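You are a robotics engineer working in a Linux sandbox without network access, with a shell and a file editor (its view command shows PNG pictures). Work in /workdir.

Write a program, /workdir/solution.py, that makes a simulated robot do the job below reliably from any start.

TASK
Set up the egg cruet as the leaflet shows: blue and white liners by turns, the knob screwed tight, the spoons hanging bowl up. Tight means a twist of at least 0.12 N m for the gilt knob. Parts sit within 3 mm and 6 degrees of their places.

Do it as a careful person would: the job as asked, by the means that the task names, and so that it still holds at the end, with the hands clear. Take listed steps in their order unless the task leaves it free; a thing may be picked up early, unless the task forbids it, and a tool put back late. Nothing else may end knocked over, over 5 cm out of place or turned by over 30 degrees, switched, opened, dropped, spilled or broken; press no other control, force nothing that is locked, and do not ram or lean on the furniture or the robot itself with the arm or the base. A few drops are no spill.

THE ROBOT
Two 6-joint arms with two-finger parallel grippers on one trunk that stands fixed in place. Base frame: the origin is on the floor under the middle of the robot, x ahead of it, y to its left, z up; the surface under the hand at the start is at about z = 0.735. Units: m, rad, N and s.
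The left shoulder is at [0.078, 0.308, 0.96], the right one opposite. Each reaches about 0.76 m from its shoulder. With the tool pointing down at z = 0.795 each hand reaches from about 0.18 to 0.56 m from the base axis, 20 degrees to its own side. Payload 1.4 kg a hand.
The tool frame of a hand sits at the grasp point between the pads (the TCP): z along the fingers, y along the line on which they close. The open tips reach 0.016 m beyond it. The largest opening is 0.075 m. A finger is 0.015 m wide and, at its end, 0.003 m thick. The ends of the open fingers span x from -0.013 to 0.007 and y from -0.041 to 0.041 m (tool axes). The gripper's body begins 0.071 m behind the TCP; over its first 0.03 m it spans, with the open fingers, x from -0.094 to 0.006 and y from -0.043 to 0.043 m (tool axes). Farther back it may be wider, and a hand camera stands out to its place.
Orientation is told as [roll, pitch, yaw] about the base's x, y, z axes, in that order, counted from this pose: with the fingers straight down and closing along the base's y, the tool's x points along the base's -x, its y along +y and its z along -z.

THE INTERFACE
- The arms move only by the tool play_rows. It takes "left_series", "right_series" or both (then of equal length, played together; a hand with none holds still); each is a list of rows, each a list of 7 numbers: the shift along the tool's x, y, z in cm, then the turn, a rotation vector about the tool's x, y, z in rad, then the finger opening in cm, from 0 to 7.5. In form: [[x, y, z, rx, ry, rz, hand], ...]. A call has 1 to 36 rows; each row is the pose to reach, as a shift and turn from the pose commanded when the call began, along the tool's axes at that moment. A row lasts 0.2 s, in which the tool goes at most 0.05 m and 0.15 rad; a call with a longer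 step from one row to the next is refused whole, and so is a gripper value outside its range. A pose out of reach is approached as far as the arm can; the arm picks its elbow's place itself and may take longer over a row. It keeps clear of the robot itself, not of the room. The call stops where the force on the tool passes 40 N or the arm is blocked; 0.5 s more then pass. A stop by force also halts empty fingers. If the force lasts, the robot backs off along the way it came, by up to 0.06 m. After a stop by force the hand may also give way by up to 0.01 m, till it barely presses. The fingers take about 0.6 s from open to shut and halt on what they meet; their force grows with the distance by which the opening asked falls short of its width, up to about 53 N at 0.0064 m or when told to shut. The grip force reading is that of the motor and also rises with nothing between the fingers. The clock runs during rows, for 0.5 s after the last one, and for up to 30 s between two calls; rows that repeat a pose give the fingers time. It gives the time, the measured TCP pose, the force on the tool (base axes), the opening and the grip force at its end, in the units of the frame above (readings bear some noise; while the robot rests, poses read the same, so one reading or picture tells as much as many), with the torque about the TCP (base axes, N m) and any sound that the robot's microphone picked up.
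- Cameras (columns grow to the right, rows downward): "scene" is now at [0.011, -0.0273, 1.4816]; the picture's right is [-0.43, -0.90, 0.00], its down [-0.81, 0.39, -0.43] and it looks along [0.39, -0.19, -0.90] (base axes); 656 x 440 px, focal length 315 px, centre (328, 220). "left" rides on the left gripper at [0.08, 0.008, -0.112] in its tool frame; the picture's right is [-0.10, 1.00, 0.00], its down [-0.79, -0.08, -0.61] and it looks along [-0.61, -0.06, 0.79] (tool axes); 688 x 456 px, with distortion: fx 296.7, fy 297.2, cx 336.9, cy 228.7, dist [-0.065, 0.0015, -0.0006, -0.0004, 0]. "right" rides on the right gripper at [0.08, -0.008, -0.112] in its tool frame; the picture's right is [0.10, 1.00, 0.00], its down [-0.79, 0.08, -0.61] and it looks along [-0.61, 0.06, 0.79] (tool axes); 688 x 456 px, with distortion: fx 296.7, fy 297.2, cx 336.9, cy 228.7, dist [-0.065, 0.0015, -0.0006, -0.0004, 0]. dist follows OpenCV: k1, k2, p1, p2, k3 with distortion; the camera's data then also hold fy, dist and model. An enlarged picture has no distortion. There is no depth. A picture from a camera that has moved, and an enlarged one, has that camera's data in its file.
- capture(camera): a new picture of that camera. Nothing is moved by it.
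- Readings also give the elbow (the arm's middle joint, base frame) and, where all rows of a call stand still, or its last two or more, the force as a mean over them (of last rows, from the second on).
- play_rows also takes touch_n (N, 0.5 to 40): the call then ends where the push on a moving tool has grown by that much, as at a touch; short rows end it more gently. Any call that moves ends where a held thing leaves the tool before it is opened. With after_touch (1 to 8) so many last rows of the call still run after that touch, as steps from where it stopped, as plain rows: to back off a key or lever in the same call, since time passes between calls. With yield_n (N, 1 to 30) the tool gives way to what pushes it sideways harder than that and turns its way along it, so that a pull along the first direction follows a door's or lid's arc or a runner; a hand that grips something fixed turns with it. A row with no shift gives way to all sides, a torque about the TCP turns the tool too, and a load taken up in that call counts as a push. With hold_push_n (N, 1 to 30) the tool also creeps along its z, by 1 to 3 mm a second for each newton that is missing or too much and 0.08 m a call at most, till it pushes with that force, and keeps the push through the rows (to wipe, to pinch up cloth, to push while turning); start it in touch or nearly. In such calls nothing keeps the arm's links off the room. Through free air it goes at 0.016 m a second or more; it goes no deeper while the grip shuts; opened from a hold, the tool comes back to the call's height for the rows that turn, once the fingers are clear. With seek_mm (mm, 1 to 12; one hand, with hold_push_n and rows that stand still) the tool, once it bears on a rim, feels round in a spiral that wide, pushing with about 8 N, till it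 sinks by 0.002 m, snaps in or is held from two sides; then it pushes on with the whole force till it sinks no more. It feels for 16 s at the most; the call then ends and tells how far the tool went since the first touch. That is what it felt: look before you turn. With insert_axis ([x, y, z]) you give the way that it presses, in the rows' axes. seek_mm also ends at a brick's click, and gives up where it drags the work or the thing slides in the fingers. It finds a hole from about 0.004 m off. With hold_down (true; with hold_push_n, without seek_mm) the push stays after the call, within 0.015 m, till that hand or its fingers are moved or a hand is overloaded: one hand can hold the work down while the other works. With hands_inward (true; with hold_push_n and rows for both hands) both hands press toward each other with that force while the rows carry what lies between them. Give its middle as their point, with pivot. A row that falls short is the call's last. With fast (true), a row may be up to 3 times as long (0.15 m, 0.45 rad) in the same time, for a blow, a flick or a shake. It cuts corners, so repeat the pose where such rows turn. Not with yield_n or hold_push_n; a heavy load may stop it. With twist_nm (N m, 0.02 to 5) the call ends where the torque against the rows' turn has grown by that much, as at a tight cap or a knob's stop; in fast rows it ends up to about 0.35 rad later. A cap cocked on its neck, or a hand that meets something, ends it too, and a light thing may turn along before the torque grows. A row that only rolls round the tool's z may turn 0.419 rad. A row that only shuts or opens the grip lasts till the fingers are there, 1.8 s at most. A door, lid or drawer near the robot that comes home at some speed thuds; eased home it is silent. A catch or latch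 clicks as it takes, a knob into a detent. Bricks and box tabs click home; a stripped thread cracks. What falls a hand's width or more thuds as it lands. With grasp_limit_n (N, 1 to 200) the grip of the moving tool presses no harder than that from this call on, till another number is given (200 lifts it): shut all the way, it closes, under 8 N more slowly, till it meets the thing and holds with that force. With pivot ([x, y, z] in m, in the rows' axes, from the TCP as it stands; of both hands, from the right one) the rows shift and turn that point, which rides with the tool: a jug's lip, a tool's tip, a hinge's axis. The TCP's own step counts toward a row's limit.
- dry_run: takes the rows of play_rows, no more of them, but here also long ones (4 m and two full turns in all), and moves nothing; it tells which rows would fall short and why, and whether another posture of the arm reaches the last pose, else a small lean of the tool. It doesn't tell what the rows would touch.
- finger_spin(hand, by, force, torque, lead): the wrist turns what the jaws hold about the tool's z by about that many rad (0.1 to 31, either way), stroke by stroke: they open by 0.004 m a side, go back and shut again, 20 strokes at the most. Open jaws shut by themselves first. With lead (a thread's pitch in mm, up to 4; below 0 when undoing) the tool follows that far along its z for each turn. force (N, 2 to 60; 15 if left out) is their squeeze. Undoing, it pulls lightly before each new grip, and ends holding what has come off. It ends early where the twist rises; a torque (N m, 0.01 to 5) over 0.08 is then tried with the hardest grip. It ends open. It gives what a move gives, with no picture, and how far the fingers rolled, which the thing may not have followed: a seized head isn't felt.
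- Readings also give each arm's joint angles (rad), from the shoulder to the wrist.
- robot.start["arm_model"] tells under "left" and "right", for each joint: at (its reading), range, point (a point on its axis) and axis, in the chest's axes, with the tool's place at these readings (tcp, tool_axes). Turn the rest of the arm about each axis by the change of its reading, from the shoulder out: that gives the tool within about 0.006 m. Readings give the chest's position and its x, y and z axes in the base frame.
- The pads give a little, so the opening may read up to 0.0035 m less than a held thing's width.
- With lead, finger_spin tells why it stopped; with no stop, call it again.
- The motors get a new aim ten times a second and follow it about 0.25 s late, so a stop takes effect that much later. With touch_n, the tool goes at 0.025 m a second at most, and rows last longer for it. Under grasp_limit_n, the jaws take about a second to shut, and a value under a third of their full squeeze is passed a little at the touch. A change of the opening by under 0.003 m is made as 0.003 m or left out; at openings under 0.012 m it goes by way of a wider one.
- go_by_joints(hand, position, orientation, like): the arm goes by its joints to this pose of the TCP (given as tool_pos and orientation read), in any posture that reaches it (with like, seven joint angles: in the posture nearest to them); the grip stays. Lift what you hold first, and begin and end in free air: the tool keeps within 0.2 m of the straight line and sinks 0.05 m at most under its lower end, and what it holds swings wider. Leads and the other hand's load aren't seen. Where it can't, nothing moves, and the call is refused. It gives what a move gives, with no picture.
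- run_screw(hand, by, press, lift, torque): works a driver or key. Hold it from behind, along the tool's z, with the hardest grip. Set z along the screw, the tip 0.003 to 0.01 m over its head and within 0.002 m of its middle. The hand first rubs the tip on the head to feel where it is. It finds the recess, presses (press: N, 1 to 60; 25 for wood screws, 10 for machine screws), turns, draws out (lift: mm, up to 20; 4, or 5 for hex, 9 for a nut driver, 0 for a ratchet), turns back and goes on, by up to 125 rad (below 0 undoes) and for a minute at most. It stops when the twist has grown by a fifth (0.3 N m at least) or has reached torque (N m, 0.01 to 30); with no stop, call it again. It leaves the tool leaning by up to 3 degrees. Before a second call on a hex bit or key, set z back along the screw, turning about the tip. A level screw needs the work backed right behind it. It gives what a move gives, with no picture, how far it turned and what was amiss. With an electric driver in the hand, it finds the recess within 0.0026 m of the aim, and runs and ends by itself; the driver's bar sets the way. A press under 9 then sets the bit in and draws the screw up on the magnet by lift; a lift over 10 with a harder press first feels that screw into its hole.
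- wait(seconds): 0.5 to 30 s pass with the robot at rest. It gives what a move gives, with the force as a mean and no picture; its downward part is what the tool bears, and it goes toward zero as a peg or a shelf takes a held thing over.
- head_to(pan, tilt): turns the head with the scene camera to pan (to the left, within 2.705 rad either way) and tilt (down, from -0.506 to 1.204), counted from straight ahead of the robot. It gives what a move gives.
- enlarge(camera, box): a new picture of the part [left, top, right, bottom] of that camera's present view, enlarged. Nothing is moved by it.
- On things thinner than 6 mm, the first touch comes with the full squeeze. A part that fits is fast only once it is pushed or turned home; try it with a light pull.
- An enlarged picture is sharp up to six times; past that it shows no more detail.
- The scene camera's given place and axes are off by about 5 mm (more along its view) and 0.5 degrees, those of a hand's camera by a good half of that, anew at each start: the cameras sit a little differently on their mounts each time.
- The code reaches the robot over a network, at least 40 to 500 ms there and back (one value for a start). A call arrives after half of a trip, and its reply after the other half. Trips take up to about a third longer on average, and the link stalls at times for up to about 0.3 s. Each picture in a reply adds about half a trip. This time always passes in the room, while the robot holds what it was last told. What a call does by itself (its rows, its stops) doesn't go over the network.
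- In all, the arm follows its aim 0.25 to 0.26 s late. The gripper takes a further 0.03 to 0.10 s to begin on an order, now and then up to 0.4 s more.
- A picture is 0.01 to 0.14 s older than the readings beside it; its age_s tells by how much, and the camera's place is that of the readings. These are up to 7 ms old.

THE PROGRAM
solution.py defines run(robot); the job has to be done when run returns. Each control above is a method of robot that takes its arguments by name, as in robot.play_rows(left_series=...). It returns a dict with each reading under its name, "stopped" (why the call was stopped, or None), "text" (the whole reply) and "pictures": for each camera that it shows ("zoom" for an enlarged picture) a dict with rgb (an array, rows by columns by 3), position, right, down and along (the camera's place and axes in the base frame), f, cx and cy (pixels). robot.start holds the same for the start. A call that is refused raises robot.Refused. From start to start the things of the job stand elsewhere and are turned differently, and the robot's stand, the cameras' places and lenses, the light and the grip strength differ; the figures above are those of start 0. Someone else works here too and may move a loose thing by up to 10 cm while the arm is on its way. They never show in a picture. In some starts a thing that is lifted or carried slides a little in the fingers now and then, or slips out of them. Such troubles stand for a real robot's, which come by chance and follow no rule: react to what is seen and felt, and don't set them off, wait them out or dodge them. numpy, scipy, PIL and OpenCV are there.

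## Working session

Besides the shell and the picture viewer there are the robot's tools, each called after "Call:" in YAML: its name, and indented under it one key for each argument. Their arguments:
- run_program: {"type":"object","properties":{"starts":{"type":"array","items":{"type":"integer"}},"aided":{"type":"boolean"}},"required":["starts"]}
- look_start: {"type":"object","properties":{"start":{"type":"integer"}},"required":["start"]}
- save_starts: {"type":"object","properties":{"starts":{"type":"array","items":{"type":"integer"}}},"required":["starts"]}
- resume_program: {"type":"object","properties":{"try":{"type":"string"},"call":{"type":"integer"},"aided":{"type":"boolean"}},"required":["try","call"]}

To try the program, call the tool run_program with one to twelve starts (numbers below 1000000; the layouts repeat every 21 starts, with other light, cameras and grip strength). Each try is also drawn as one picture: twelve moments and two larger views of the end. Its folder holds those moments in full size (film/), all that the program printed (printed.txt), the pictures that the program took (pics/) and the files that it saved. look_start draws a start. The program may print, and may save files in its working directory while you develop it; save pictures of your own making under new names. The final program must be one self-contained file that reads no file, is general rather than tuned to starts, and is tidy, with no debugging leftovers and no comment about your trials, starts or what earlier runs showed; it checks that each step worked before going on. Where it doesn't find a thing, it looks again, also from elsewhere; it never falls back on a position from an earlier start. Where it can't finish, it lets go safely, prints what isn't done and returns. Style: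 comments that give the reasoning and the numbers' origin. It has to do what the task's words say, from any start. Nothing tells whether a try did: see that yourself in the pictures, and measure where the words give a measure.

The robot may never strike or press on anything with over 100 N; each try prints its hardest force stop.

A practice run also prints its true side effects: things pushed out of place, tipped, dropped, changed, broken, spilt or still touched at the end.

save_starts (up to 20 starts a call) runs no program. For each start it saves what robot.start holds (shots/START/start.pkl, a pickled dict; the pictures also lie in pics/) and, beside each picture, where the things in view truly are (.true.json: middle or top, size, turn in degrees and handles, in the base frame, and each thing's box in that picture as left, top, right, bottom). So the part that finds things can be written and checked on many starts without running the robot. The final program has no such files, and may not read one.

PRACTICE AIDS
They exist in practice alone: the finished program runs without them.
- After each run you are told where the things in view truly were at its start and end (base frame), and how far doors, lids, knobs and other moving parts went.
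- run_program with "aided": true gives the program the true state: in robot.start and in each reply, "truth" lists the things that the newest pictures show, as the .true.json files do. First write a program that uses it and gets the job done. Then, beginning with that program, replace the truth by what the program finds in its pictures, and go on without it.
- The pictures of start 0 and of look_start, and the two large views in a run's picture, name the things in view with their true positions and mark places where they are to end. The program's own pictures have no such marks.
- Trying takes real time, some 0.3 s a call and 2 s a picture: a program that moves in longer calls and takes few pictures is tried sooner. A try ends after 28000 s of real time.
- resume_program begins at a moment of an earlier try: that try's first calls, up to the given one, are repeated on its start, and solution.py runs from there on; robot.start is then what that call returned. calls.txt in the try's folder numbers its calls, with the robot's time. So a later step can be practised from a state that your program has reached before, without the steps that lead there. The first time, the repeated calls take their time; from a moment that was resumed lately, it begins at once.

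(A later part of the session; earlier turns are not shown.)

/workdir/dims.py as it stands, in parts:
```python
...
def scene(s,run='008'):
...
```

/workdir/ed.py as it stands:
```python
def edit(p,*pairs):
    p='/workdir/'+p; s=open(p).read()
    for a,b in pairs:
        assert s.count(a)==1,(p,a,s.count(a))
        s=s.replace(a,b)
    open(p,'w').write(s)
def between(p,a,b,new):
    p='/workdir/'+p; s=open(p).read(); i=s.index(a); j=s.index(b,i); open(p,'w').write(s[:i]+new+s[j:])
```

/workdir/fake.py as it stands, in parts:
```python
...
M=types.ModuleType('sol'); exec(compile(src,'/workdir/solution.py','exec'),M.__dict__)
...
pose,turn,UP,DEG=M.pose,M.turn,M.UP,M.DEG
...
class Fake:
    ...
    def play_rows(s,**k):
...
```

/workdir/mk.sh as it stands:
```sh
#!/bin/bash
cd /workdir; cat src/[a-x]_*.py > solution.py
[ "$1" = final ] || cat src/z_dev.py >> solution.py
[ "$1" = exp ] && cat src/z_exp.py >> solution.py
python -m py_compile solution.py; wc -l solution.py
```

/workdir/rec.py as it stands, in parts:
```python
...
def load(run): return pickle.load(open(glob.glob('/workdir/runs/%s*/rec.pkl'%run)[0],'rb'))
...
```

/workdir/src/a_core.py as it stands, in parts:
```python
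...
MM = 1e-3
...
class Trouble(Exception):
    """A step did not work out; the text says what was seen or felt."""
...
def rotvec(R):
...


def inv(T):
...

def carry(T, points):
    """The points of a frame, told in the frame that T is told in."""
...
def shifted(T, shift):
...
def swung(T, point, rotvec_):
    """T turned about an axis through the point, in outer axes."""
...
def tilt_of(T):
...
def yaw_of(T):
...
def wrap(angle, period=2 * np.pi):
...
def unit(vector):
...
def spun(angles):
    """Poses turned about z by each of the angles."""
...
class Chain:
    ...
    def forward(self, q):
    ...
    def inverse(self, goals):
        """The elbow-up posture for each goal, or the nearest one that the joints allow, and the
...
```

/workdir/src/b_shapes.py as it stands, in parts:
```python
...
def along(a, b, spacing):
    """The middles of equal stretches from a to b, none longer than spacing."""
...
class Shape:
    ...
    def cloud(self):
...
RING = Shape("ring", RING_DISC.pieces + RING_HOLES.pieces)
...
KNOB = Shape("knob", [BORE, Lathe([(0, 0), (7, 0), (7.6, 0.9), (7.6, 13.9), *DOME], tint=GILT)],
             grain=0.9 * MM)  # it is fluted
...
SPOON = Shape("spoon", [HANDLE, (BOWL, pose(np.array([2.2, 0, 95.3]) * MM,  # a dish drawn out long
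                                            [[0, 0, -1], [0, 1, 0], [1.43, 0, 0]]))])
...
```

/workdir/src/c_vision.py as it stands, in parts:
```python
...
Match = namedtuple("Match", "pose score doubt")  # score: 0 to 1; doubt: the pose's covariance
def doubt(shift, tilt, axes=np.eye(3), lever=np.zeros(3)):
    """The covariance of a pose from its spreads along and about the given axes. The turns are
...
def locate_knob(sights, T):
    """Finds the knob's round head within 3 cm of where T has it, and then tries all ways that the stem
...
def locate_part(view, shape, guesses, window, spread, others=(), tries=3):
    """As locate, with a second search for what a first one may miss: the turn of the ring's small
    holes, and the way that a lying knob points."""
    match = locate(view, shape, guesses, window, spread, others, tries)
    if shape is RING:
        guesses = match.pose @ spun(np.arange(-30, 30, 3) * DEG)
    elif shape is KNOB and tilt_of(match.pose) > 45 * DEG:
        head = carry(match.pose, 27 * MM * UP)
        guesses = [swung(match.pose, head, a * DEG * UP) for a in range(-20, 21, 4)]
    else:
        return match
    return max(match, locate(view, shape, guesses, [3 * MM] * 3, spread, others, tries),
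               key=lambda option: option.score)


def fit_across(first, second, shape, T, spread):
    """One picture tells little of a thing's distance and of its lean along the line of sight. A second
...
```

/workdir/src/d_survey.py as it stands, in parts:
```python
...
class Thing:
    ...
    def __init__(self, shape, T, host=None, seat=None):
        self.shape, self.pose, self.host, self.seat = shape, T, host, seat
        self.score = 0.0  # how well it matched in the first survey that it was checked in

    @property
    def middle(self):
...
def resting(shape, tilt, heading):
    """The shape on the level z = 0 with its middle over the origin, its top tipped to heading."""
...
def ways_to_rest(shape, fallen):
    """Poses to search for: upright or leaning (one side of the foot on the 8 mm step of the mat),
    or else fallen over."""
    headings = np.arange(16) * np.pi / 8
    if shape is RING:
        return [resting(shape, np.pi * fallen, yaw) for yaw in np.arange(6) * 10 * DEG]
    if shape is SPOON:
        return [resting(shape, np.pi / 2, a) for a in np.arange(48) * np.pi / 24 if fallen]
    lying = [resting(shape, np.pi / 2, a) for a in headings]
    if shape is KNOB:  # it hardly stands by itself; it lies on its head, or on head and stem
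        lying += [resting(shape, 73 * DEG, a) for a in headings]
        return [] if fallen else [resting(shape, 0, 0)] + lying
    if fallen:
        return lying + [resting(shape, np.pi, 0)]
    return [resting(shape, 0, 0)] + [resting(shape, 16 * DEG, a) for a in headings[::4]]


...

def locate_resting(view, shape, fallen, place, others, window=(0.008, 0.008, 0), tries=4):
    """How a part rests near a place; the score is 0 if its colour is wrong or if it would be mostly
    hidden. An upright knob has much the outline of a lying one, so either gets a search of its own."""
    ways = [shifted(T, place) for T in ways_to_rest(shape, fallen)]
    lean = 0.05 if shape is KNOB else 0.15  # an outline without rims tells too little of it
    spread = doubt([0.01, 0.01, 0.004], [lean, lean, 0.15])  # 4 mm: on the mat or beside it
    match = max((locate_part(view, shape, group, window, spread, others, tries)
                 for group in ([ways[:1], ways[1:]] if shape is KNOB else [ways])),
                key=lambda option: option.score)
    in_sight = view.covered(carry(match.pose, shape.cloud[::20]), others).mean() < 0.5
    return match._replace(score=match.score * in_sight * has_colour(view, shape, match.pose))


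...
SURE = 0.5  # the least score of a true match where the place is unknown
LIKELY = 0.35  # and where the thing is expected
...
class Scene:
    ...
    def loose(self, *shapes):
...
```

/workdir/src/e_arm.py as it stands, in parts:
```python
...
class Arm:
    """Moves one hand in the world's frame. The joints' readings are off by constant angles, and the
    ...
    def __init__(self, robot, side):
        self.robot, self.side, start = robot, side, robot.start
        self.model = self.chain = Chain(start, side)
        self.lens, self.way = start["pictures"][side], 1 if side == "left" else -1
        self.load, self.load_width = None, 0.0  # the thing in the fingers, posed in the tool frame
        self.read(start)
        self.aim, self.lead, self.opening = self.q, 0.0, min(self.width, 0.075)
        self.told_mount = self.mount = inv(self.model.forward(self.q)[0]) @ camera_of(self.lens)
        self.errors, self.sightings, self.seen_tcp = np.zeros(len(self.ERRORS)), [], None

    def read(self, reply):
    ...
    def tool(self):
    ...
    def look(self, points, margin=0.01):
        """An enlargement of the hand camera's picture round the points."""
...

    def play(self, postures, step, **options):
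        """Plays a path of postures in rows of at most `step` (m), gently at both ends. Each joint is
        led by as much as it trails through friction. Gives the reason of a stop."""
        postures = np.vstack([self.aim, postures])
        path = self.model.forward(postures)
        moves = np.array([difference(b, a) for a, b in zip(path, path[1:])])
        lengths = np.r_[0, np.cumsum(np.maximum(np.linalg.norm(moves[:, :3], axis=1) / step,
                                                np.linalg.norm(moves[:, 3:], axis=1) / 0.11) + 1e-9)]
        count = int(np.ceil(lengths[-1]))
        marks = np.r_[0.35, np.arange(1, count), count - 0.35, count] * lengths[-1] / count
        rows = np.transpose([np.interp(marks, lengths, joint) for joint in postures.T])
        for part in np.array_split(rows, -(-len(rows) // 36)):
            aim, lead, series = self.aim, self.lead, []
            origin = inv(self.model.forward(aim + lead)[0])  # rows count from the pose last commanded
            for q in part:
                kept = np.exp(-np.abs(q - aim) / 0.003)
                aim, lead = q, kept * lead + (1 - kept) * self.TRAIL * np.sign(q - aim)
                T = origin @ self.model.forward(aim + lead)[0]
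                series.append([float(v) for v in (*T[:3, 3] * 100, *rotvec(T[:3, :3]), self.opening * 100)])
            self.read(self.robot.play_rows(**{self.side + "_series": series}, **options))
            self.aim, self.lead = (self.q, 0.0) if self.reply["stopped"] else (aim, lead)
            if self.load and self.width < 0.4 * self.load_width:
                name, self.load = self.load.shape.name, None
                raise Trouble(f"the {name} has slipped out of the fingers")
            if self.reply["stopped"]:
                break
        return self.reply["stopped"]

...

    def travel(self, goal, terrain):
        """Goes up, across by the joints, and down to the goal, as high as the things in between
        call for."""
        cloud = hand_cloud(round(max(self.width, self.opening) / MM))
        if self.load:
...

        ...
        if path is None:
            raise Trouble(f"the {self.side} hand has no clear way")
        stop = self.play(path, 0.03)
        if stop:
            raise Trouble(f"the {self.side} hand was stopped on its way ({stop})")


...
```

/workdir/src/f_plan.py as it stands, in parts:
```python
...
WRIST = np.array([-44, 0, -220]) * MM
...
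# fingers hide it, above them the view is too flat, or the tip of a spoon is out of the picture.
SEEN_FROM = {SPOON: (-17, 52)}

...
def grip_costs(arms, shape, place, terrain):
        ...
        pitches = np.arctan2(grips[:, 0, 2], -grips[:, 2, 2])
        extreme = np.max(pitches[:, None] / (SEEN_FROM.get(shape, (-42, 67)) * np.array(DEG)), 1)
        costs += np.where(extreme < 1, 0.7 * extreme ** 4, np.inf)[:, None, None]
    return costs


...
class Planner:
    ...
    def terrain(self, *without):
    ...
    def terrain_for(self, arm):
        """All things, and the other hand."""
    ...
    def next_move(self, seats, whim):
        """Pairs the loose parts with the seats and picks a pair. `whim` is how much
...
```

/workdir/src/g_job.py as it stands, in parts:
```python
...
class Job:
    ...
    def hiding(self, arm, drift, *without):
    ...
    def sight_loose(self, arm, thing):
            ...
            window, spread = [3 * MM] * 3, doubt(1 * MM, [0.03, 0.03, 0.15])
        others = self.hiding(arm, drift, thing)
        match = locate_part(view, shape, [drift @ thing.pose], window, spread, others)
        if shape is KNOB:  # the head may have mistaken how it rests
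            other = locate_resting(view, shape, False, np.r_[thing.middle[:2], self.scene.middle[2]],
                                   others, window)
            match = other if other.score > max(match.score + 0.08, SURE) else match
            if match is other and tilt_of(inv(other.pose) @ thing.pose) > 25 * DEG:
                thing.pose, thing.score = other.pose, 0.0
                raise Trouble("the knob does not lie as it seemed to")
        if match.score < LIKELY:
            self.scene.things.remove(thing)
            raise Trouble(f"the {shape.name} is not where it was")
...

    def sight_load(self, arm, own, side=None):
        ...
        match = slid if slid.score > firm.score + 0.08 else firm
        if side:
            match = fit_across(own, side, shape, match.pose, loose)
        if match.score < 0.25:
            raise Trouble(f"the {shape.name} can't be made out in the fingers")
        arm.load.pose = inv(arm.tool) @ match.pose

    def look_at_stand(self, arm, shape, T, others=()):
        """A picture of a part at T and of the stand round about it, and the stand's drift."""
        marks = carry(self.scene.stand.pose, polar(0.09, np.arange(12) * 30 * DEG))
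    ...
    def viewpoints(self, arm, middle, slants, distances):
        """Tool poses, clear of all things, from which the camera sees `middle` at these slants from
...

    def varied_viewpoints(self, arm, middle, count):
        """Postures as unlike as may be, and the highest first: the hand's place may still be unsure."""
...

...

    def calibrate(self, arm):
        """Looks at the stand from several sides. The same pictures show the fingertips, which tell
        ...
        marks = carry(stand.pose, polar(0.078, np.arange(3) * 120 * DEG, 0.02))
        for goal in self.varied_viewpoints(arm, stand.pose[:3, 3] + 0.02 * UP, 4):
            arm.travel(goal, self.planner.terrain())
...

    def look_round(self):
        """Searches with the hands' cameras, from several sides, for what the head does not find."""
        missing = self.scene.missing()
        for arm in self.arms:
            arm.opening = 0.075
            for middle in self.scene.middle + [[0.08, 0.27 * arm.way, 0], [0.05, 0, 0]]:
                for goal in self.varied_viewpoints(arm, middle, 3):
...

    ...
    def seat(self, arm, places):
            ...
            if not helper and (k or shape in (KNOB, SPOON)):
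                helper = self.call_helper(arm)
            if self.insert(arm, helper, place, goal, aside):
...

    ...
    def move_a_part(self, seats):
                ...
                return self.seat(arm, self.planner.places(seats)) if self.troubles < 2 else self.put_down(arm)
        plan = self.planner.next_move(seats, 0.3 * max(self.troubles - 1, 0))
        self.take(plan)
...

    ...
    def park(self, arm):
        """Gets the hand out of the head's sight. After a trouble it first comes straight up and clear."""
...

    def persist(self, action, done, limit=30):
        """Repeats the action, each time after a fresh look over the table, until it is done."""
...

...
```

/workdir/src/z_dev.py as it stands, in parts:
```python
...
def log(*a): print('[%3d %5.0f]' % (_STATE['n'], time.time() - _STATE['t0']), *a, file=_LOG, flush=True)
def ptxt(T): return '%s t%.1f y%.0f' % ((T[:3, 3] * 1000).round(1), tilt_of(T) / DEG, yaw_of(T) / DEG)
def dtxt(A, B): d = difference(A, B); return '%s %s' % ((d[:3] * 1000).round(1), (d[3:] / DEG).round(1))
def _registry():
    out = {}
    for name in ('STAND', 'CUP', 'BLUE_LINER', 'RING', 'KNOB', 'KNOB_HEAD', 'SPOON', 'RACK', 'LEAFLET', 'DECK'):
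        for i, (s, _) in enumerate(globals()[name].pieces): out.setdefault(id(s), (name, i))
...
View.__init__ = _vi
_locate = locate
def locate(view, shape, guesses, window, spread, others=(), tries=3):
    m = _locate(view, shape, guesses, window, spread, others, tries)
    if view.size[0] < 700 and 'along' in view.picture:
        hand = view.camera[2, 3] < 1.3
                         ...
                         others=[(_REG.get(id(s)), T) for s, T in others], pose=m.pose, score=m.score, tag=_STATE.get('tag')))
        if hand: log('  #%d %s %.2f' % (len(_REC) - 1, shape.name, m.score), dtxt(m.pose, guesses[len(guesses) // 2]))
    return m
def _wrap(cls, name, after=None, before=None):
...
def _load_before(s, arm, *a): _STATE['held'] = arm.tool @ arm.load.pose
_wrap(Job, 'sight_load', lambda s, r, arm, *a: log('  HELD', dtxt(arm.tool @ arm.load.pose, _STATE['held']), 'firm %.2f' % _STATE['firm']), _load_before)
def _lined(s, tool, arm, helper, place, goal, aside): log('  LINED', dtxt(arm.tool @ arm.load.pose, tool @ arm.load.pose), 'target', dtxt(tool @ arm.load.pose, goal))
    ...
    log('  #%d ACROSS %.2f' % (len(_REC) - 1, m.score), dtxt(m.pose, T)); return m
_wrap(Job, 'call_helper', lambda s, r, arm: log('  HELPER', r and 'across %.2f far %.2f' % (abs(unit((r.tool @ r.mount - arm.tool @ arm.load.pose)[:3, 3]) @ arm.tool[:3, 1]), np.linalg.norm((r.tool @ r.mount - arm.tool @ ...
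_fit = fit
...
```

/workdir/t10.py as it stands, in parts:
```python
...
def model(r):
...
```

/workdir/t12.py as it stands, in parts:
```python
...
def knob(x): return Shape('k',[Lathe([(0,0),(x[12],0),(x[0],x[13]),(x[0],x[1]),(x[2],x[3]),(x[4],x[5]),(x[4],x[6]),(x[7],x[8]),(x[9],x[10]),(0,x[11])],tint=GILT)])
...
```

View /workdir/pics/r.png

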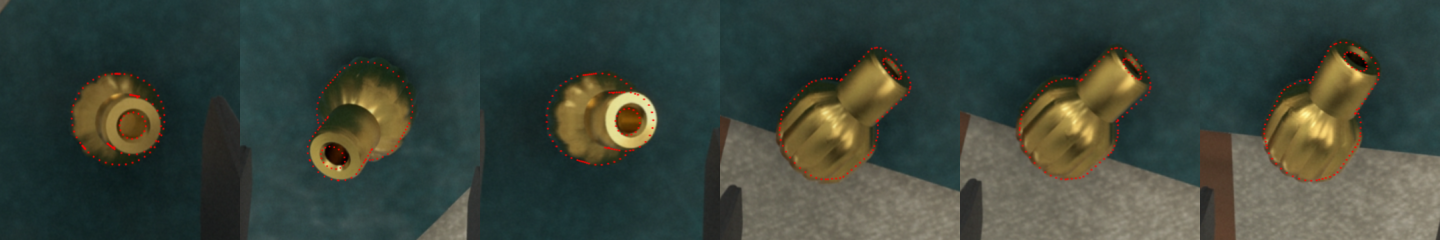

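```bash
cd /workdir; grep -l -i -E "slipped|left the tool|leaves the tool" runs/*/log.txt runs/*/printed.txt 2>/dev/null; python - <<'E'
from ed import *
edit('src/c_vision.py',
('''    """As locate, with a second search for what a first one may miss: the turn of the ring's small
    holes, and the way that a lying knob points."""
    match = locate(view, shape, guesses, window, spread, others, tries)
    if shape is RING:
        guesses = match.pose @ spun(np.arange(-30, 30, 3) * DEG)
    elif shape is KNOB and tilt_of(match.pose) > 45 * DEG:
        head = carry(match.pose, 27 * MM * UP)
        guesses = [swung(match.pose, head, a * DEG * UP) for a in range(-20, 21, 4)]
    else:
        return match
''','''    """As locate, with a second search for what a first one may miss: the turn of the ring's small holes."""
    match = locate(view, shape, guesses, window, spread, others, tries)
    if shape is not RING:
        return match
    guesses = match.pose @ spun(np.arange(-30, 30, 3) * DEG)
'''))
edit('src/d_survey.py',
('''        self.score = 0.0  # how well it matched in the first survey that it was checked in
''','''        self.score = 0.0  # how well it matched in the first survey that it was checked in
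        self.inspected = False  # has a hand looked at it from several sides?
'''),
('''    if shape is KNOB:  # it hardly stands by itself; it lies on its head, or on head and stem
        lying += [resting(shape, 73 * DEG, a) for a in headings]
        return [] if fallen else [resting(shape, 0, 0)] + lying
''','''    if shape is KNOB:  # it hardly stands by itself; it lies on its side or on its dome
        lying += [resting(shape, 160 * DEG, a) for a in headings[::2]]
        return [] if fallen else [resting(shape, 0, 0)] + lying
'''),
('''    hidden. An upright knob has much the outline of a lying one, so either gets a search of its own."""''','''    hidden."""'''),
('''    match = max((locate_part(view, shape, group, window, spread, others, tries)
                 for group in ([ways[:1], ways[1:]] if shape is KNOB else [ways])),
                key=lambda option: option.score)
''','''    match = locate_part(view, shape, ways, window, spread, others, tries)
'''),
('''def locate_resting(view, shape, fallen, place, others, window=(0.008, 0.008, 0), tries=4):''','''def locate_resting(view, shape, fallen, place, others, tries=4):'''),
('''    match = locate_part(view, shape, ways, window, spread, others, tries)
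''','''    match = locate_part(view, shape, ways, (0.008, 0.008, 0), spread, others, tries)
'''))
edit('src/e_arm.py',
('''    def play(self, postures, step, **options):''','''    def rows(self, postures):
        """The postures as the robot takes them: counted from the pose last commanded."""
        poses = inv(self.model.forward(self.aim + self.lead)[0]) @ self.model.forward(postures)
        return np.c_[100 * poses[:, :3, 3], rotvec(poses[:, :3, :3]), np.full(len(poses), 100 * self.opening)].tolist()

    def play(self, postures, step, **options):'''),
('''            aim, lead, series = self.aim, self.lead, []
            origin = inv(self.model.forward(aim + lead)[0])  # rows count from the pose last commanded
''','''            aim, lead, led = self.aim, self.lead, []
'''),
('''                T = origin @ self.model.forward(aim + lead)[0]
                series.append([float(v) for v in (*T[:3, 3] * 100, *rotvec(T[:3, :3]), self.opening * 100)])
            self.read(self.robot.play_rows(**{self.side + "_series": series}, **options))
            self.aim, self.lead = (self.q, 0.0) if self.reply["stopped"] else (aim, lead)
''','''                led.append(aim + lead)
            self.read(self.robot.play_rows(**{self.side + "_series": self.rows(led)}, **options))
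            short = "out of reach" in self.reply["text"]  # as after a stop, the robot then aims at where it is
            self.aim, self.lead = (self.q, 0.0) if self.reply["stopped"] or short else (aim, lead)
'''),
('''            if self.reply["stopped"]:
                break
''','''            if short:
                raise Trouble(f"the {self.side} arm has not got as far as it should")
            if self.reply["stopped"]:
                break
'''),
('''    def travel(self, goal, terrain):
        """Goes up, across by the joints, and down to the goal, as high as the things in between
        call for."""''','''    def route(self, goal, terrain):
        """Postures that go up, across by the joints, and down to the goal, as high as the things in
        between call for."""'''),
('''        stop = self.play(path, 0.03)
''','''        return path

    def travel(self, goal, terrain):
        self.set_out = self.reply["time_s"]
        stop = self.play(self.route(goal, terrain), 0.03)
'''),
('''        self.errors, self.sightings, self.seen_tcp''','''        self.set_out = 0.0  # when it last began to travel
        self.errors, self.sightings, self.seen_tcp'''),
('''        self.set_out = self.reply["time_s"]
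        stop = self.play(self.route(goal, terrain), 0.03)
''','''        stop = self.play(self.route(goal, terrain), 0.03)
        self.came_at = self.reply["time_s"]
'''),
('''        self.set_out = 0.0  # when it last began to travel
''','''        self.came_at = 0.0  # the time at the end of its last travel
'''))
edit('src/f_plan.py',
('''SEEN_FROM = {SPOON: (-17, 52)}''','''SEEN_FROM = {SPOON: (-17, 52), KNOB: (-7, 72)}'''),
('''        extreme = np.max(pitches[:, None] / (SEEN_FROM.get(shape, (-42, 67)) * np.array(DEG)), 1)
''','''        low, high = np.multiply(SEEN_FROM.get(shape, (-42, 67)), DEG)
        extreme = np.abs(2 * pitches - low - high) / (high - low)
'''))
edit('src/g_job.py',
('''        others = self.hiding(arm, drift, thing)
        match = locate_part(view, shape, [drift @ thing.pose], window, spread, others)
        if shape is KNOB:  # the head may have mistaken how it rests
            other = locate_resting(view, shape, False, np.r_[thing.middle[:2], self.scene.middle[2]],
                                   others, window)
            match = other if other.score > max(match.score + 0.08, SURE) else match
            if match is other and tilt_of(inv(other.pose) @ thing.pose) > 25 * DEG:
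                thing.pose, thing.score = other.pose, 0.0
                raise Trouble("the knob does not lie as it seemed to")
        if match.score < LIKELY:
''','''        elif thing.inspected:
            window, spread = (0.012, 0.012, 0.005), doubt(3 * MM, 0.04)
        match = locate_part(view, shape, [drift @ thing.pose], window, spread, self.hiding(arm, drift, thing))
        if match.score < LIKELY:
'''),
('''        if side:
            match = fit_across(own, side, shape, match.pose, loose)
        if match.score < 0.25:
            raise Trouble(f"the {shape.name} can't be made out in the fingers")
''','''        if match.score < 0.25:
            raise Trouble(f"the {shape.name} can't be made out in the fingers")
        if side:
            both = fit_across(own, side, shape, match.pose, loose)
            match = both if both.score > 0.17 else match  # a finger may be in the way
'''))
between('src/g_job.py','    def varied_viewpoints(','    def calibrate(','''    def varied_viewpoints(self, arm, middle, count, by_posture=False):
        """Places of the camera, or postures, as unlike as may be; the highest comes first, since the
        hand's place may still be unsure."""
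        poses = self.viewpoints(arm, middle, (35, 45, 55), (0.27, 0.31, 0.35))
        traits = unit((poses @ arm.mount)[:, :3, 3] - middle)
        if by_posture:
            traits = arm.chain.inverse(poses)[0] * [1, 1, 1, 1, 1, 0.4]
        chosen = list(np.argsort(poses[:, 2, 3])[-1:])
        while len(chosen) < min(count, len(poses)):
            chosen.append(np.argmax(np.linalg.norm(traits[:, None] - traits[chosen], axis=2).min(1)))
        return poses[chosen]

    def can_share(self, arm, helper, goal, depth):
        """Asks the robot whether the helper can go to its goal, and the arm then sink by `depth` beside
        it with a cm to spare."""
        way = helper.route(goal, self.planner.terrain_for(helper))
        way = way[np.linspace(0, len(way) - 1, 16).astype(int)]
        nearer = 0.01 * unit((goal - arm.tool)[:3, 3] * [1, 1, 0])
        work = arm.chain.inverse([shifted(arm.aimed, nearer + z * UP) for z in np.linspace(0.02, -depth, 6)])[0]
        reply = self.robot.dry_run(**{arm.side + "_series": arm.rows([*[arm.aim] * len(way), *work]),
                                      helper.side + "_series": helper.rows([*way, *[way[-1]] * len(work)])})
        return "fall short" not in reply["text"]

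    def call_helper(self, arm, depth):
        """Brings the other hand, on its own side of this one, to where its camera sees the held part
        across this hand's line of sight. Gives that arm, or None if there is no such place."""
        helper, T = self.arms[arm is self.arms[0]], arm.tool @ arm.load.pose
        helper.opening, middle = 0.075, carry(T, 0.5 * arm.load.shape.middle)
        poses = self.viewpoints(helper, middle, (50, 60, 70), (0.28, 0.31, 0.35, 0.39, 0.43, 0.48))
        wrist, elbow = carry(arm.tool, WRIST), np.array(arm.reply[arm.side + "_elbow"])
        limb = cKDTree(np.vstack([along(arm.tool[:3, 3], wrist, 0.02), along(wrist, elbow, 0.02)]))
        wrists = (poses @ pose(WRIST))[:, :3, 3]
        gaps = limb.query(np.linspace(poses[:, :3, 3], wrists, 8))[0].min(0)
        sights = (poses @ helper.mount)[:, :3, 3] - middle
        across = np.abs(unit(sights) @ arm.tool[:3, 1])
        merit = across / np.linalg.norm(sights, axis=1) ** 0.5
        merit *= (across > 0.35) & ((wrists - wrist)[:, 1] * helper.way > 0.15) & (gaps > 0.135)
        while merit.any():
            best = np.argmax(merit)
            with suppress(Trouble):
                if self.can_share(arm, helper, poses[best], depth):
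                    break
            merit *= gaps > gaps[best] + 0.01
        else:
            return None
        helper.travel(poses[best], self.planner.terrain_for(helper))
        return helper

''')
edit('src/g_job.py',
('''stand.pose[:3, 3] + 0.02 * UP, 4):''','''stand.pose[:3, 3] + 0.02 * UP, 4, by_posture=True):'''),
('''helper = self.call_helper(arm)''','''helper = self.call_helper(arm, place.entry + 0.02)'''),
('''    def look_round(self):''','''    def inspect(self, knob):
        """The head can't tell how the small knob rests, so a hand looks at it from three sides."""
        arm, sights = self.arms[int(knob.middle[1] < 0)], []
        arm.opening = 0.075
        for goal in self.varied_viewpoints(arm, knob.middle, 3):
            arm.travel(goal, self.planner.terrain())
            sights.append((arm.look(carry(knob.pose, KNOB.cloud[::20]), 0.03), self.hiding(arm, np.eye(4), knob)))
        match = locate_knob(sights, knob.pose) if sights else None
        if not match or match.score < LIKELY:
            self.scene.things.remove(knob)
            raise Trouble("the knob is not where it was")
        knob.pose, knob.score, knob.inspected = match.pose, 0.0, True

    def look_round(self):'''),
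('''        plan = self.planner.next_move(''','''        for knob in self.scene.loose(KNOB):
            if seats[0].shape is KNOB and not knob.inspected:
                return self.inspect(knob)
        plan = self.planner.next_move('''),
('''                for arm in self.arms:
                    self.park(arm)
                if self.scene.rack:''','''                self.park_both()
                if self.scene.rack:'''),
('''    def persist(self''','''    def park_both(self):
        """The arm that came last leaves first; if it can't, the other one makes way."""
        earlier, later = sorted(self.arms, key=lambda arm: arm.came_at)
        with suppress(Trouble):
            self.park(later)
        self.park(earlier)
        self.park(later)

    def persist(self'''))
edit('src/z_dev.py',
('''_locate = locate
def locate(view, shape, guesses, window, spread, others=(), tries=3):
    m = _locate(view, shape, guesses, window, spread, others, tries)
    if view.size[0] < 700''','''_locate_from = locate_from
def locate_from(sights, shape, guesses, window, spread, tries=3):
  m = _locate_from(sights, shape, guesses, window, spread, tries)
  for view, others in sights:
    if view.size[0] < 700'''),
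('''dtxt(m.pose, guesses[len(guesses) // 2]))
    return m''','''dtxt(m.pose, guesses[len(guesses) // 2]))
  return m'''),
('''_wrap(Job, 'call_helper', lambda s, r, arm:''','''_wrap(Job, 'inspect', lambda s, r, knob: log('NOTE knob', ptxt(knob.pose)), lambda s, knob: log('TAKE inspect left cost 0 x turn 0 pitch 0'))
_wrap(Job, 'sight_ring', lambda s, r, arm, drift, others: log('  ringyaw', arm.side, '%.1f' % (wrap(yaw_of(inv(drift @ s.scene.stand.pose) @ r), 60 * DEG) / DEG)))
_wrap(Job, 'call_helper', lambda s, r, arm, depth:'''),
("'KNOB_HEAD', 'SPOON'","'KNOB_HEAD', 'SPOON'"),
("_wrap(Job, 'sight_load', lambda s, r, arm, *a: log('  HELD', dtxt(arm.tool @ arm.load.pose, _STATE['held']), 'firm %.2f' % _STATE['firm']), _load_before)","_wrap(Job, 'sight_load', lambda s, r, arm, *a: log('  HELD', dtxt(arm.tool @ arm.load.pose, _STATE['held']), 'firm %.2f' % _STATE['firm']), _load_before)"))
E
cat fake.py
```

```text
runs/023_start12/log.txt
runs/023_start12/printed.txt
"""Kinematic stand-in for the robot: exercises planning and travel without pictures."""
import sys,os,types
os.chdir('/tmp')
src=open('/workdir/solution.py').read()
M=types.ModuleType('sol'); exec(compile(src,'/workdir/solution.py','exec'),M.__dict__)
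os.chdir('/workdir')
import numpy as np,pickle,json,glob
from scipy.spatial.transform import Rotation
from vis import *
pose,turn,UP,DEG=M.pose,M.turn,M.UP,M.DEG
def layout(s,scene):
    tr=json.load(open(glob.glob(f'shots/{s}/pics/*scene.true.json')[0]))['things']
    for f in glob.glob(f'shots/{s}/pics/*.true.json'):
        for t in json.load(open(f))['things']:
            if not any(np.allclose(t['centre'],u['centre']) for u in tr): tr.append(t)
    try: tr=pickle.load(open(f'runs/008_start{s}/log.pkl','rb'))[0]['truth']
    except: pass
    sp=min([t['centre'] for t in tr if t['name']=='egg spoon'],key=lambda c:c[1]); S=pose([sp[0]-0.129,sp[1]-0.11,0.759])
    scene.stand=M.Thing(M.STAND,S); scene.rack=M.Thing(M.RACK,pose([sp[0],sp[1]+0.125,0.743])); scene.middle=S[:3,3]+M.MAT*UP
    scene.things+=[scene.stand,scene.rack]+[M.Thing(M.SPOON,scene.rack.pose@p,scene.rack) for p in M.SLOT_PLACES]
    for t in tr:
        sh={'silver':M.CUP,'blue':M.BLUE_LINER,'white':M.WHITE_LINER,'spoon':M.RING}.get(t['name'].split()[0])
        if sh: scene.things.append(M.Thing(sh,pose([*t['centre'][:2],t['foot_top_z'][0]+(0.005 if t['tilt'] else 0)],turn((t['yaw']+30)*DEG*UP))))
    scene.things.append(M.Thing(M.KNOB,M.shifted(M.resting(M.KNOB,np.pi/2,s*50*DEG),scene.middle+[0.2,-0.12,0])))
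    for sh,n in scene.missing().items():
        for _ in range(n): scene.things.append(M.Thing(sh,pose(scene.free_spots(1)[0])))
class Fake:
    class Refused(Exception): pass
    def __init__(s,k):
        s.start=pickle.load(open(f'shots/{k}/start.pkl','rb')); s.state={a:b for a,b in s.start.items() if a!='pictures'}; s.state.update(stopped=None,text='')
        s.T={h:pose(s.start[h+'_tool_pos'],rpy2R(s.start[h+'_orientation'])) for h in ('left','right')}; s.width=0.045; s.rows=0; s.strokes=0
    def play_rows(s,**k):
        for h in ('left','right'):
            if h+'_series' in k:
                rows=np.array(k[h+'_series']); assert len(rows)<=36 and rows[:,6].max()<=7.5 and rows[:,6].min()>=0
                full=np.vstack([np.zeros(7),rows]); s.rows+=len(rows)
                assert np.linalg.norm(np.diff(full[:,:3],axis=0),axis=1).max()<=5,'step'
                r=Rotation.from_rotvec(full[:,3:6]); assert (r[:-1].inv()*r[1:]).magnitude().max()<=0.15,'turn'
                s.T[h]=s.T[h]@pose(rows[-1,:3]/100,turn(rows[-1,3:6]))
                s.state[h+'_tool_pos']=s.T[h][:3,3].copy(); s.state[h+'_orientation']=Rotation.from_matrix(s.T[h][:3,:3]@R0).as_euler('xyz')
                s.state[h+'_grip_width']=rows[-1,6]/100 if rows[-1,6]>0 else s.width
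        s.strokes=s.strokes+('twist_nm' in k)
        return dict(s.state,stopped='twist' if 'twist_nm' in k and s.strokes>3 else None)
    def wait(s,**k): return dict(s.state,left_torque=[0,0,.3],right_torque=[0,0,.3])
    def __getattr__(s,n): return lambda **k: dict(s.state)
class FV:
    def __init__(s,c): s.camera=c
    def scan(s,shape,T,shifts,*a): return -np.linalg.norm(shifts,axis=1)
def go(k):
    r=Fake(k); M._STATE['firm']=0.9
    M.locate=lambda view,shape,guesses,window,spread,others=(),tries=3: M.Match(guesses[len(guesses)//2],0.9,spread*0.01)
    M.fit=lambda sights,shape,T,reach,expected,spread: M.Match(T,0.9,spread*0.01)
    M.fit_across=lambda a,b,shape,T,spread: M.Match(T,0.9,spread*0.01); M.locate_resting=lambda *a,**k: M.Match(np.eye(4),0,None)
    M.Arm.look=lambda s,*a,**k: FV(s.tool@s.mount)
    M.Scene.find_fixtures=lambda s:layout(k,s); M.Scene.survey=lambda s:None
    take,put=M.Job.take,M.Job.put_down
    def tk(s,plan,*a,**k):
        r.width=M.HANDLING[plan.thing.shape].widths[0]
        if plan.thing.shape is M.SPOON and abs(plan.grip[0,1])>0.7: r.width=0.0044
        return take(s,plan,*a,**k)
    def pd(s,arm,places=()):
        sh=arm.load.shape; put(s,arm,places); s.scene.things.append(M.Thing(sh,places[0].pose))
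    M.Job.take,M.Job.put_down=tk,pd; M.run(r); M.Job.take,M.Job.put_down=take,put
    return r
if __name__=='__main__':
    for k in sys.argv[1:]: print(k,go(int(k)).rows)
```

```bash
cd /workdir; python - <<'E'
from ed import *
edit('fake.py',
('''    M.Arm.look=''','''    M.locate_knob=lambda sights,T: M.Match(T,0.9,None); M.locate_seated_ring=lambda view,T,sp,ot: M.Match(T,0.9,None); M.has_colour=lambda *a: True
    M.locate_on_post=lambda view,T,ot: M.Match(M.shifted(T,-0.001*UP*(r.strokes>0)),0.9,None)
    M.Arm.look='''))
E
./mk.sh; time python fake.py 3 2>&1 | tail -5; grep -c TAKE /tmp/log.txt; grep -E "NOTE|HELPER" /tmp/log.txt | cut -c1-150 | head -20
```

```text
2092 solution.py
The cruet is set up.
3 3655
23
[186    20] NOTE knob [ 589.  -184.   756.1] t90.0 y150
[192    22] NOTE put down
[200    22] NOTE knob [ 268.  -233.   756.1] t90.0 y0
[208    23]   HELPER across 0.90 far 0.28
[243    24] NOTE wait 0.3 0.3
[246    24] NOTE wait 0.3 0.3
[248    24] NOTE tight z 93.0
[256    26]   HELPER across 0.78 far 0.32
[273    29]   HELPER across 0.78 far 0.32
[290    32]   HELPER across 0.71 far 0.37
[305    34]   HELPER across 0.87 far 0.32
[320    35]   HELPER across 0.90 far 0.32
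[335    36]   HELPER across 0.90 far 0.32
[345    36] NOTE The cruet is set up.
real	0m36.546s
user	0m58.433s
sys	0m1.250s
```

Call:
run_program:
  starts: [0,1,2,5]

```text
start 0: the program ran to its end; ended at 1630 s after 817 calls; force stops 0; side effects: none; picture: runs/025_start0/film.png
truly, at the start (base frame, m): silver egg cup middle [0.579, 0.005, 0.756], turned 98.0 degrees; blue china liner middle [0.391, -0.053, 0.76], turned -50.0 degrees; silver egg cup middle [0.221, -0.368, 0.76], turned 91.0 degrees; white china liner middle [0.439, 0.046, 0.76], turned 31.0 degrees; silver egg cup middle [0.292, 0.008, 0.764], turned 151.0 degrees; blue china liner middle [0.413, 0.122, 0.76], turned -49.0 degrees; silver egg cup middle [0.316, -0.451, 0.764], turned 89.0 degrees; white china liner middle [0.31, -0.351, 0.76], turned -82.0 degrees; silver egg cup middle [0.277, 0.1, 0.764], turned -38.0 degrees; blue china liner middle [0.38, -0.465, 0.76], turned -89.0 degrees; silver egg cup middle [0.25, -0.496, 0.764], turned -165.0 degrees; white china liner middle [0.375, -0.537, 0.76], turned -90.0 degrees; spoon ring middle [0.516, -0.397, 0.752], turned -136.0 degrees; egg spoon middle [0.499, -0.093, 0.798], turned -90.0 degrees; egg spoon middle [0.499, -0.043, 0.798], turned -90.0 degrees; egg spoon middle [0.499, 0.007, 0.798], turned -90.0 degrees
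truly, at the end (base frame, m): silver egg cup middle [0.37, -0.126, 0.78], turned 8.0 degrees; blue china liner middle [0.437, -0.166, 0.8], turned -141.0 degrees; silver egg cup middle [0.301, -0.243, 0.78], turned -14.0 degrees; white china liner middle [0.37, -0.126, 0.8], turned -30.0 degrees; silver egg cup middle [0.302, -0.165, 0.78], turned -164.0 degrees; blue china liner middle [0.302, -0.164, 0.8], turned -19.0 degrees; white china liner middle [0.301, -0.242, 0.8], turned -113.0 degrees; silver egg cup middle [0.437, -0.166, 0.78], turned -84.0 degrees; blue china liner middle [0.369, -0.283, 0.8], turned -60.0 degrees; silver egg cup middle [0.37, -0.283, 0.78], turned 150.0 degrees; white china liner middle [0.438, -0.244, 0.8], turned -15.0 degrees; spoon ring middle [0.37, -0.204, 0.852], turned -91.0 degrees; egg spoon middle [0.39, -0.24, 0.832], turned 29.0 degrees; egg spoon middle [0.409, -0.205, 0.832], turned 90.0 degrees; egg spoon middle [0.389, -0.17, 0.832], turned 149.0 degrees; egg spoon middle [0.349, -0.239, 0.832], turned -88.0 degrees
Trying again: the cup is not where it was.
solution.py:2037: RuntimeWarning: invalid value encountered in arccos
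  'pitch %.0f' % (np.arccos(-p.grip[2, 2]) / DEG), '->', ptxt(p.place.pose), 'seat' if p.place.seat else 'RELAY')
The cruet is set up.

start 1: the program ran to its end; ended at 377 s after 212 calls; force stops 0; side effects: none; picture: runs/025_start1/film.png
truly, at the start (base frame, m): silver egg cup middle [0.499, 0.264, 0.764], turned 17.0 degrees; blue china liner middle [0.455, 0.177, 0.76], turned 12.0 degrees; silver egg cup middle [0.316, -0.187, 0.764], turned 43.0 degrees; white china liner middle [0.425, 0.249, 0.76], turned -90.0 degrees; silver egg cup middle [0.603, 0.118, 0.764], turned -69.0 degrees; blue china liner middle [0.357, 0.391, 0.76], turned 97.0 degrees; silver egg cup middle [0.641, -0.045, 0.756], turned 52.0 degrees; white china liner middle [0.425, -0.173, 0.76], turned -90.0 degrees; silver egg cup middle [0.349, 0.267, 0.764], turned -25.0 degrees; blue china liner middle [0.379, -0.266, 0.76], turned 120.0 degrees; silver egg cup middle [0.269, -0.264, 0.76], turned 1.0 degrees; white china liner middle [0.463, -0.311, 0.76], turned -6.0 degrees; spoon ring middle [0.535, -0.213, 0.752], turned -90.0 degrees; egg spoon middle [0.549, 0.107, 0.798], turned -90.0 degrees; egg spoon middle [0.549, 0.157, 0.798], turned -90.0 degrees; egg spoon middle [0.549, 0.207, 0.798], turned -90.0 degrees
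truly, at the end (base frame, m): silver egg cup middle [0.42, 0.075, 0.78], turned -73.0 degrees; blue china liner middle [0.455, 0.177, 0.76], turned 12.0 degrees; silver egg cup middle [0.353, 0.036, 0.78], turned 118.0 degrees; white china liner middle [0.425, 0.249, 0.76], turned -90.0 degrees; silver egg cup middle [0.603, 0.118, 0.764], turned -69.0 degrees; blue china liner middle [0.357, 0.391, 0.76], turned 97.0 degrees; silver egg cup middle [0.641, -0.045, 0.756], turned 52.0 degrees; white china liner middle [0.425, -0.173, 0.76], turned -90.0 degrees; silver egg cup middle [0.488, 0.036, 0.78], turned 3.0 degrees; blue china liner middle [0.379, -0.266, 0.76], turned 120.0 degrees; silver egg cup middle [0.42, -0.081, 0.78], turned -29.0 degrees; white china liner middle [0.463, -0.311, 0.76], turned -6.0 degrees; spoon ring middle [0.535, -0.213, 0.752], turned -90.0 degrees; egg spoon middle [0.549, 0.107, 0.798], turned -90.0 degrees; egg spoon middle [0.549, 0.157, 0.798], turned -90.0 degrees; egg spoon middle [0.549, 0.207, 0.798], turned -90.0 degrees
Trying again: the stand is nowhere to be seen.
Trying again: the stand is nowhere to be seen.
Trying again: the cup is not where it was.
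Trying again: no hand can bring the cup to its place.
Trying again: no hand can bring the cup to its place.
Trying again: no hand can bring the cup to its place.
Trying again: no hand can bring the cup to its place.
Trying again: no hand can bring the cup to its place.
Trying again: no hand can bring the cup to its place.
Trying again: no hand can bring the cup to its place.
Not finished: no hand can bring the cup to its place.
Not in place: 2 x cup, 3 x blue liner, 3 x white liner, 1 x ring, 1 x knob, 6 x spoon
The knob is not screwed tight.

start 2: the program ran to its end; ended at 381 s after 213 calls; force stops 0; side effects: none; picture: runs/025_start2/film.png
truly, at the start (base frame, m): silver egg cup middle [0.335, 0.017, 0.764], turned -90.0 degrees; blue china liner middle [0.491, 0.006, 0.76], turned 106.0 degrees; silver egg cup middle [0.644, -0.242, 0.756], turned -23.0 degrees; white china liner middle [0.498, 0.109, 0.76], turned 8.0 degrees; silver egg cup middle [0.356, 0.134, 0.764], turned 100.0 degrees; blue china liner middle [0.384, 0.23, 0.76], turned 19.0 degrees; silver egg cup middle [0.333, -0.325, 0.764], turned 83.0 degrees; white china liner middle [0.396, -0.323, 0.76], turned -91.0 degrees; silver egg cup middle [0.408, -0.003, 0.764], turned -58.0 degrees; blue china liner middle [0.404, -0.387, 0.76], turned 21.0 degrees; silver egg cup middle [0.335, -0.487, 0.764], turned -90.0 degrees; white china liner middle [0.425, -0.487, 0.76], turned -90.0 degrees; spoon ring middle [0.535, -0.363, 0.752], turned -90.0 degrees; egg spoon middle [0.549, -0.043, 0.798], turned -90.0 degrees; egg spoon middle [0.549, 0.007, 0.798], turned -90.0 degrees; egg spoon middle [0.549, 0.057, 0.798], turned -90.0 degrees
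truly, at the end (base frame, m): silver egg cup middle [0.42, -0.074, 0.78], turned -135.0 degrees; blue china liner middle [0.491, 0.006, 0.76], turned 106.0 degrees; silver egg cup middle [0.644, -0.242, 0.756], turned -23.0 degrees; white china liner middle [0.498, 0.109, 0.76], turned 8.0 degrees; silver egg cup middle [0.352, -0.193, 0.78], turned 57.0 degrees; blue china liner middle [0.384, 0.23, 0.76], turned 19.0 degrees; silver egg cup middle [0.488, -0.192, 0.78], turned 83.0 degrees; white china liner middle [0.396, -0.323, 0.76], turned -91.0 degrees; silver egg cup middle [0.353, -0.115, 0.78], turned -27.0 degrees; blue china liner middle [0.404, -0.387, 0.76], turned 21.0 degrees; silver egg cup middle [0.42, -0.232, 0.78], turned -105.0 degrees; white china liner middle [0.425, -0.487, 0.76], turned -90.0 degrees; spoon ring middle [0.535, -0.363, 0.752], turned -90.0 degrees; egg spoon middle [0.549, -0.043, 0.798], turned -90.0 degrees; egg spoon middle [0.549, 0.007, 0.798], turned -90.0 degrees; egg spoon middle [0.549, 0.057, 0.798], turned -90.0 degrees
Trying again: the cup is not where it was.
Trying again: no hand can bring the cup to its place.
Trying again: no hand can bring the cup to its place.
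Trying again: no hand can bring the cup to its place.
Trying again: no hand can bring the cup to its place.
Trying again: no hand can bring the cup to its place.
Trying again: no hand can bring the cup to its place.
Not finished: no hand can bring the cup to its place.
Not in place: 1 x cup, 3 x blue liner, 3 x white liner, 1 x ring, 1 x knob, 6 x spoon
The knob is not screwed tight.

start 5: the program ran to its end; ended at 1681 s after 843 calls; force stops 0; side effects: none; picture: runs/025_start5/film.png
truly, at the start (base frame, m): silver egg cup middle [0.306, 0.206, 0.764], turned 75.0 degrees; blue china liner middle [0.495, -0.007, 0.76], turned 41.0 degrees; silver egg cup middle [0.511, -0.388, 0.764], turned 160.0 degrees; white china liner middle [0.414, 0.088, 0.76], turned -72.0 degrees; silver egg cup middle [0.399, 0.156, 0.764], turned 173.0 degrees; blue china liner middle [0.477, 0.17, 0.76], turned 34.0 degrees; silver egg cup middle [0.363, -0.453, 0.764], turned 160.0 degrees; white china liner middle [0.415, -0.297, 0.76], turned 96.0 degrees; silver egg cup middle [0.492, 0.082, 0.764], turned -26.0 degrees; blue china liner middle [0.434, -0.374, 0.76], turned -122.0 degrees; silver egg cup middle [0.64, -0.419, 0.756], turned 10.0 degrees; white china liner middle [0.479, -0.48, 0.76], turned 19.0 degrees; spoon ring middle [0.608, -0.259, 0.752], turned -68.0 degrees; egg spoon middle [0.549, -0.043, 0.798], turned -90.0 degrees; egg spoon middle [0.549, 0.007, 0.798], turned -90.0 degrees; egg spoon middle [0.549, 0.057, 0.798], turned -90.0 degrees
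truly, at the end (base frame, m): silver egg cup middle [0.489, -0.114, 0.78], turned 30.0 degrees; blue china liner middle [0.488, -0.114, 0.8], turned 41.0 degrees; silver egg cup middle [0.489, -0.192, 0.78], turned 116.0 degrees; white china liner middle [0.422, -0.075, 0.8], turned -58.0 degrees; silver egg cup middle [0.354, -0.114, 0.78], turned 159.0 degrees; blue china liner middle [0.354, -0.113, 0.8], turned 4.0 degrees; silver egg cup middle [0.421, -0.231, 0.78], turned 116.0 degrees; white china liner middle [0.488, -0.193, 0.8], turned 172.0 degrees; silver egg cup middle [0.422, -0.075, 0.78], turned -116.0 degrees; blue china liner middle [0.421, -0.232, 0.8], turned -92.0 degrees; silver egg cup middle [0.353, -0.192, 0.78], turned 87.0 degrees; white china liner middle [0.354, -0.193, 0.8], turned 61.0 degrees; spoon ring middle [0.42, -0.153, 0.852], turned -88.0 degrees; egg spoon middle [0.461, -0.15, 0.832], turned -88.0 degrees; egg spoon middle [0.44, -0.118, 0.832], turned 154.0 degrees; egg spoon middle [0.441, -0.186, 0.832], turned -90.0 degrees
Trying again: the cup is not where it was.
Trying again: the knob is not where it was.
Trying again: the knob has turned in the fingers.
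The cruet is set up.
```

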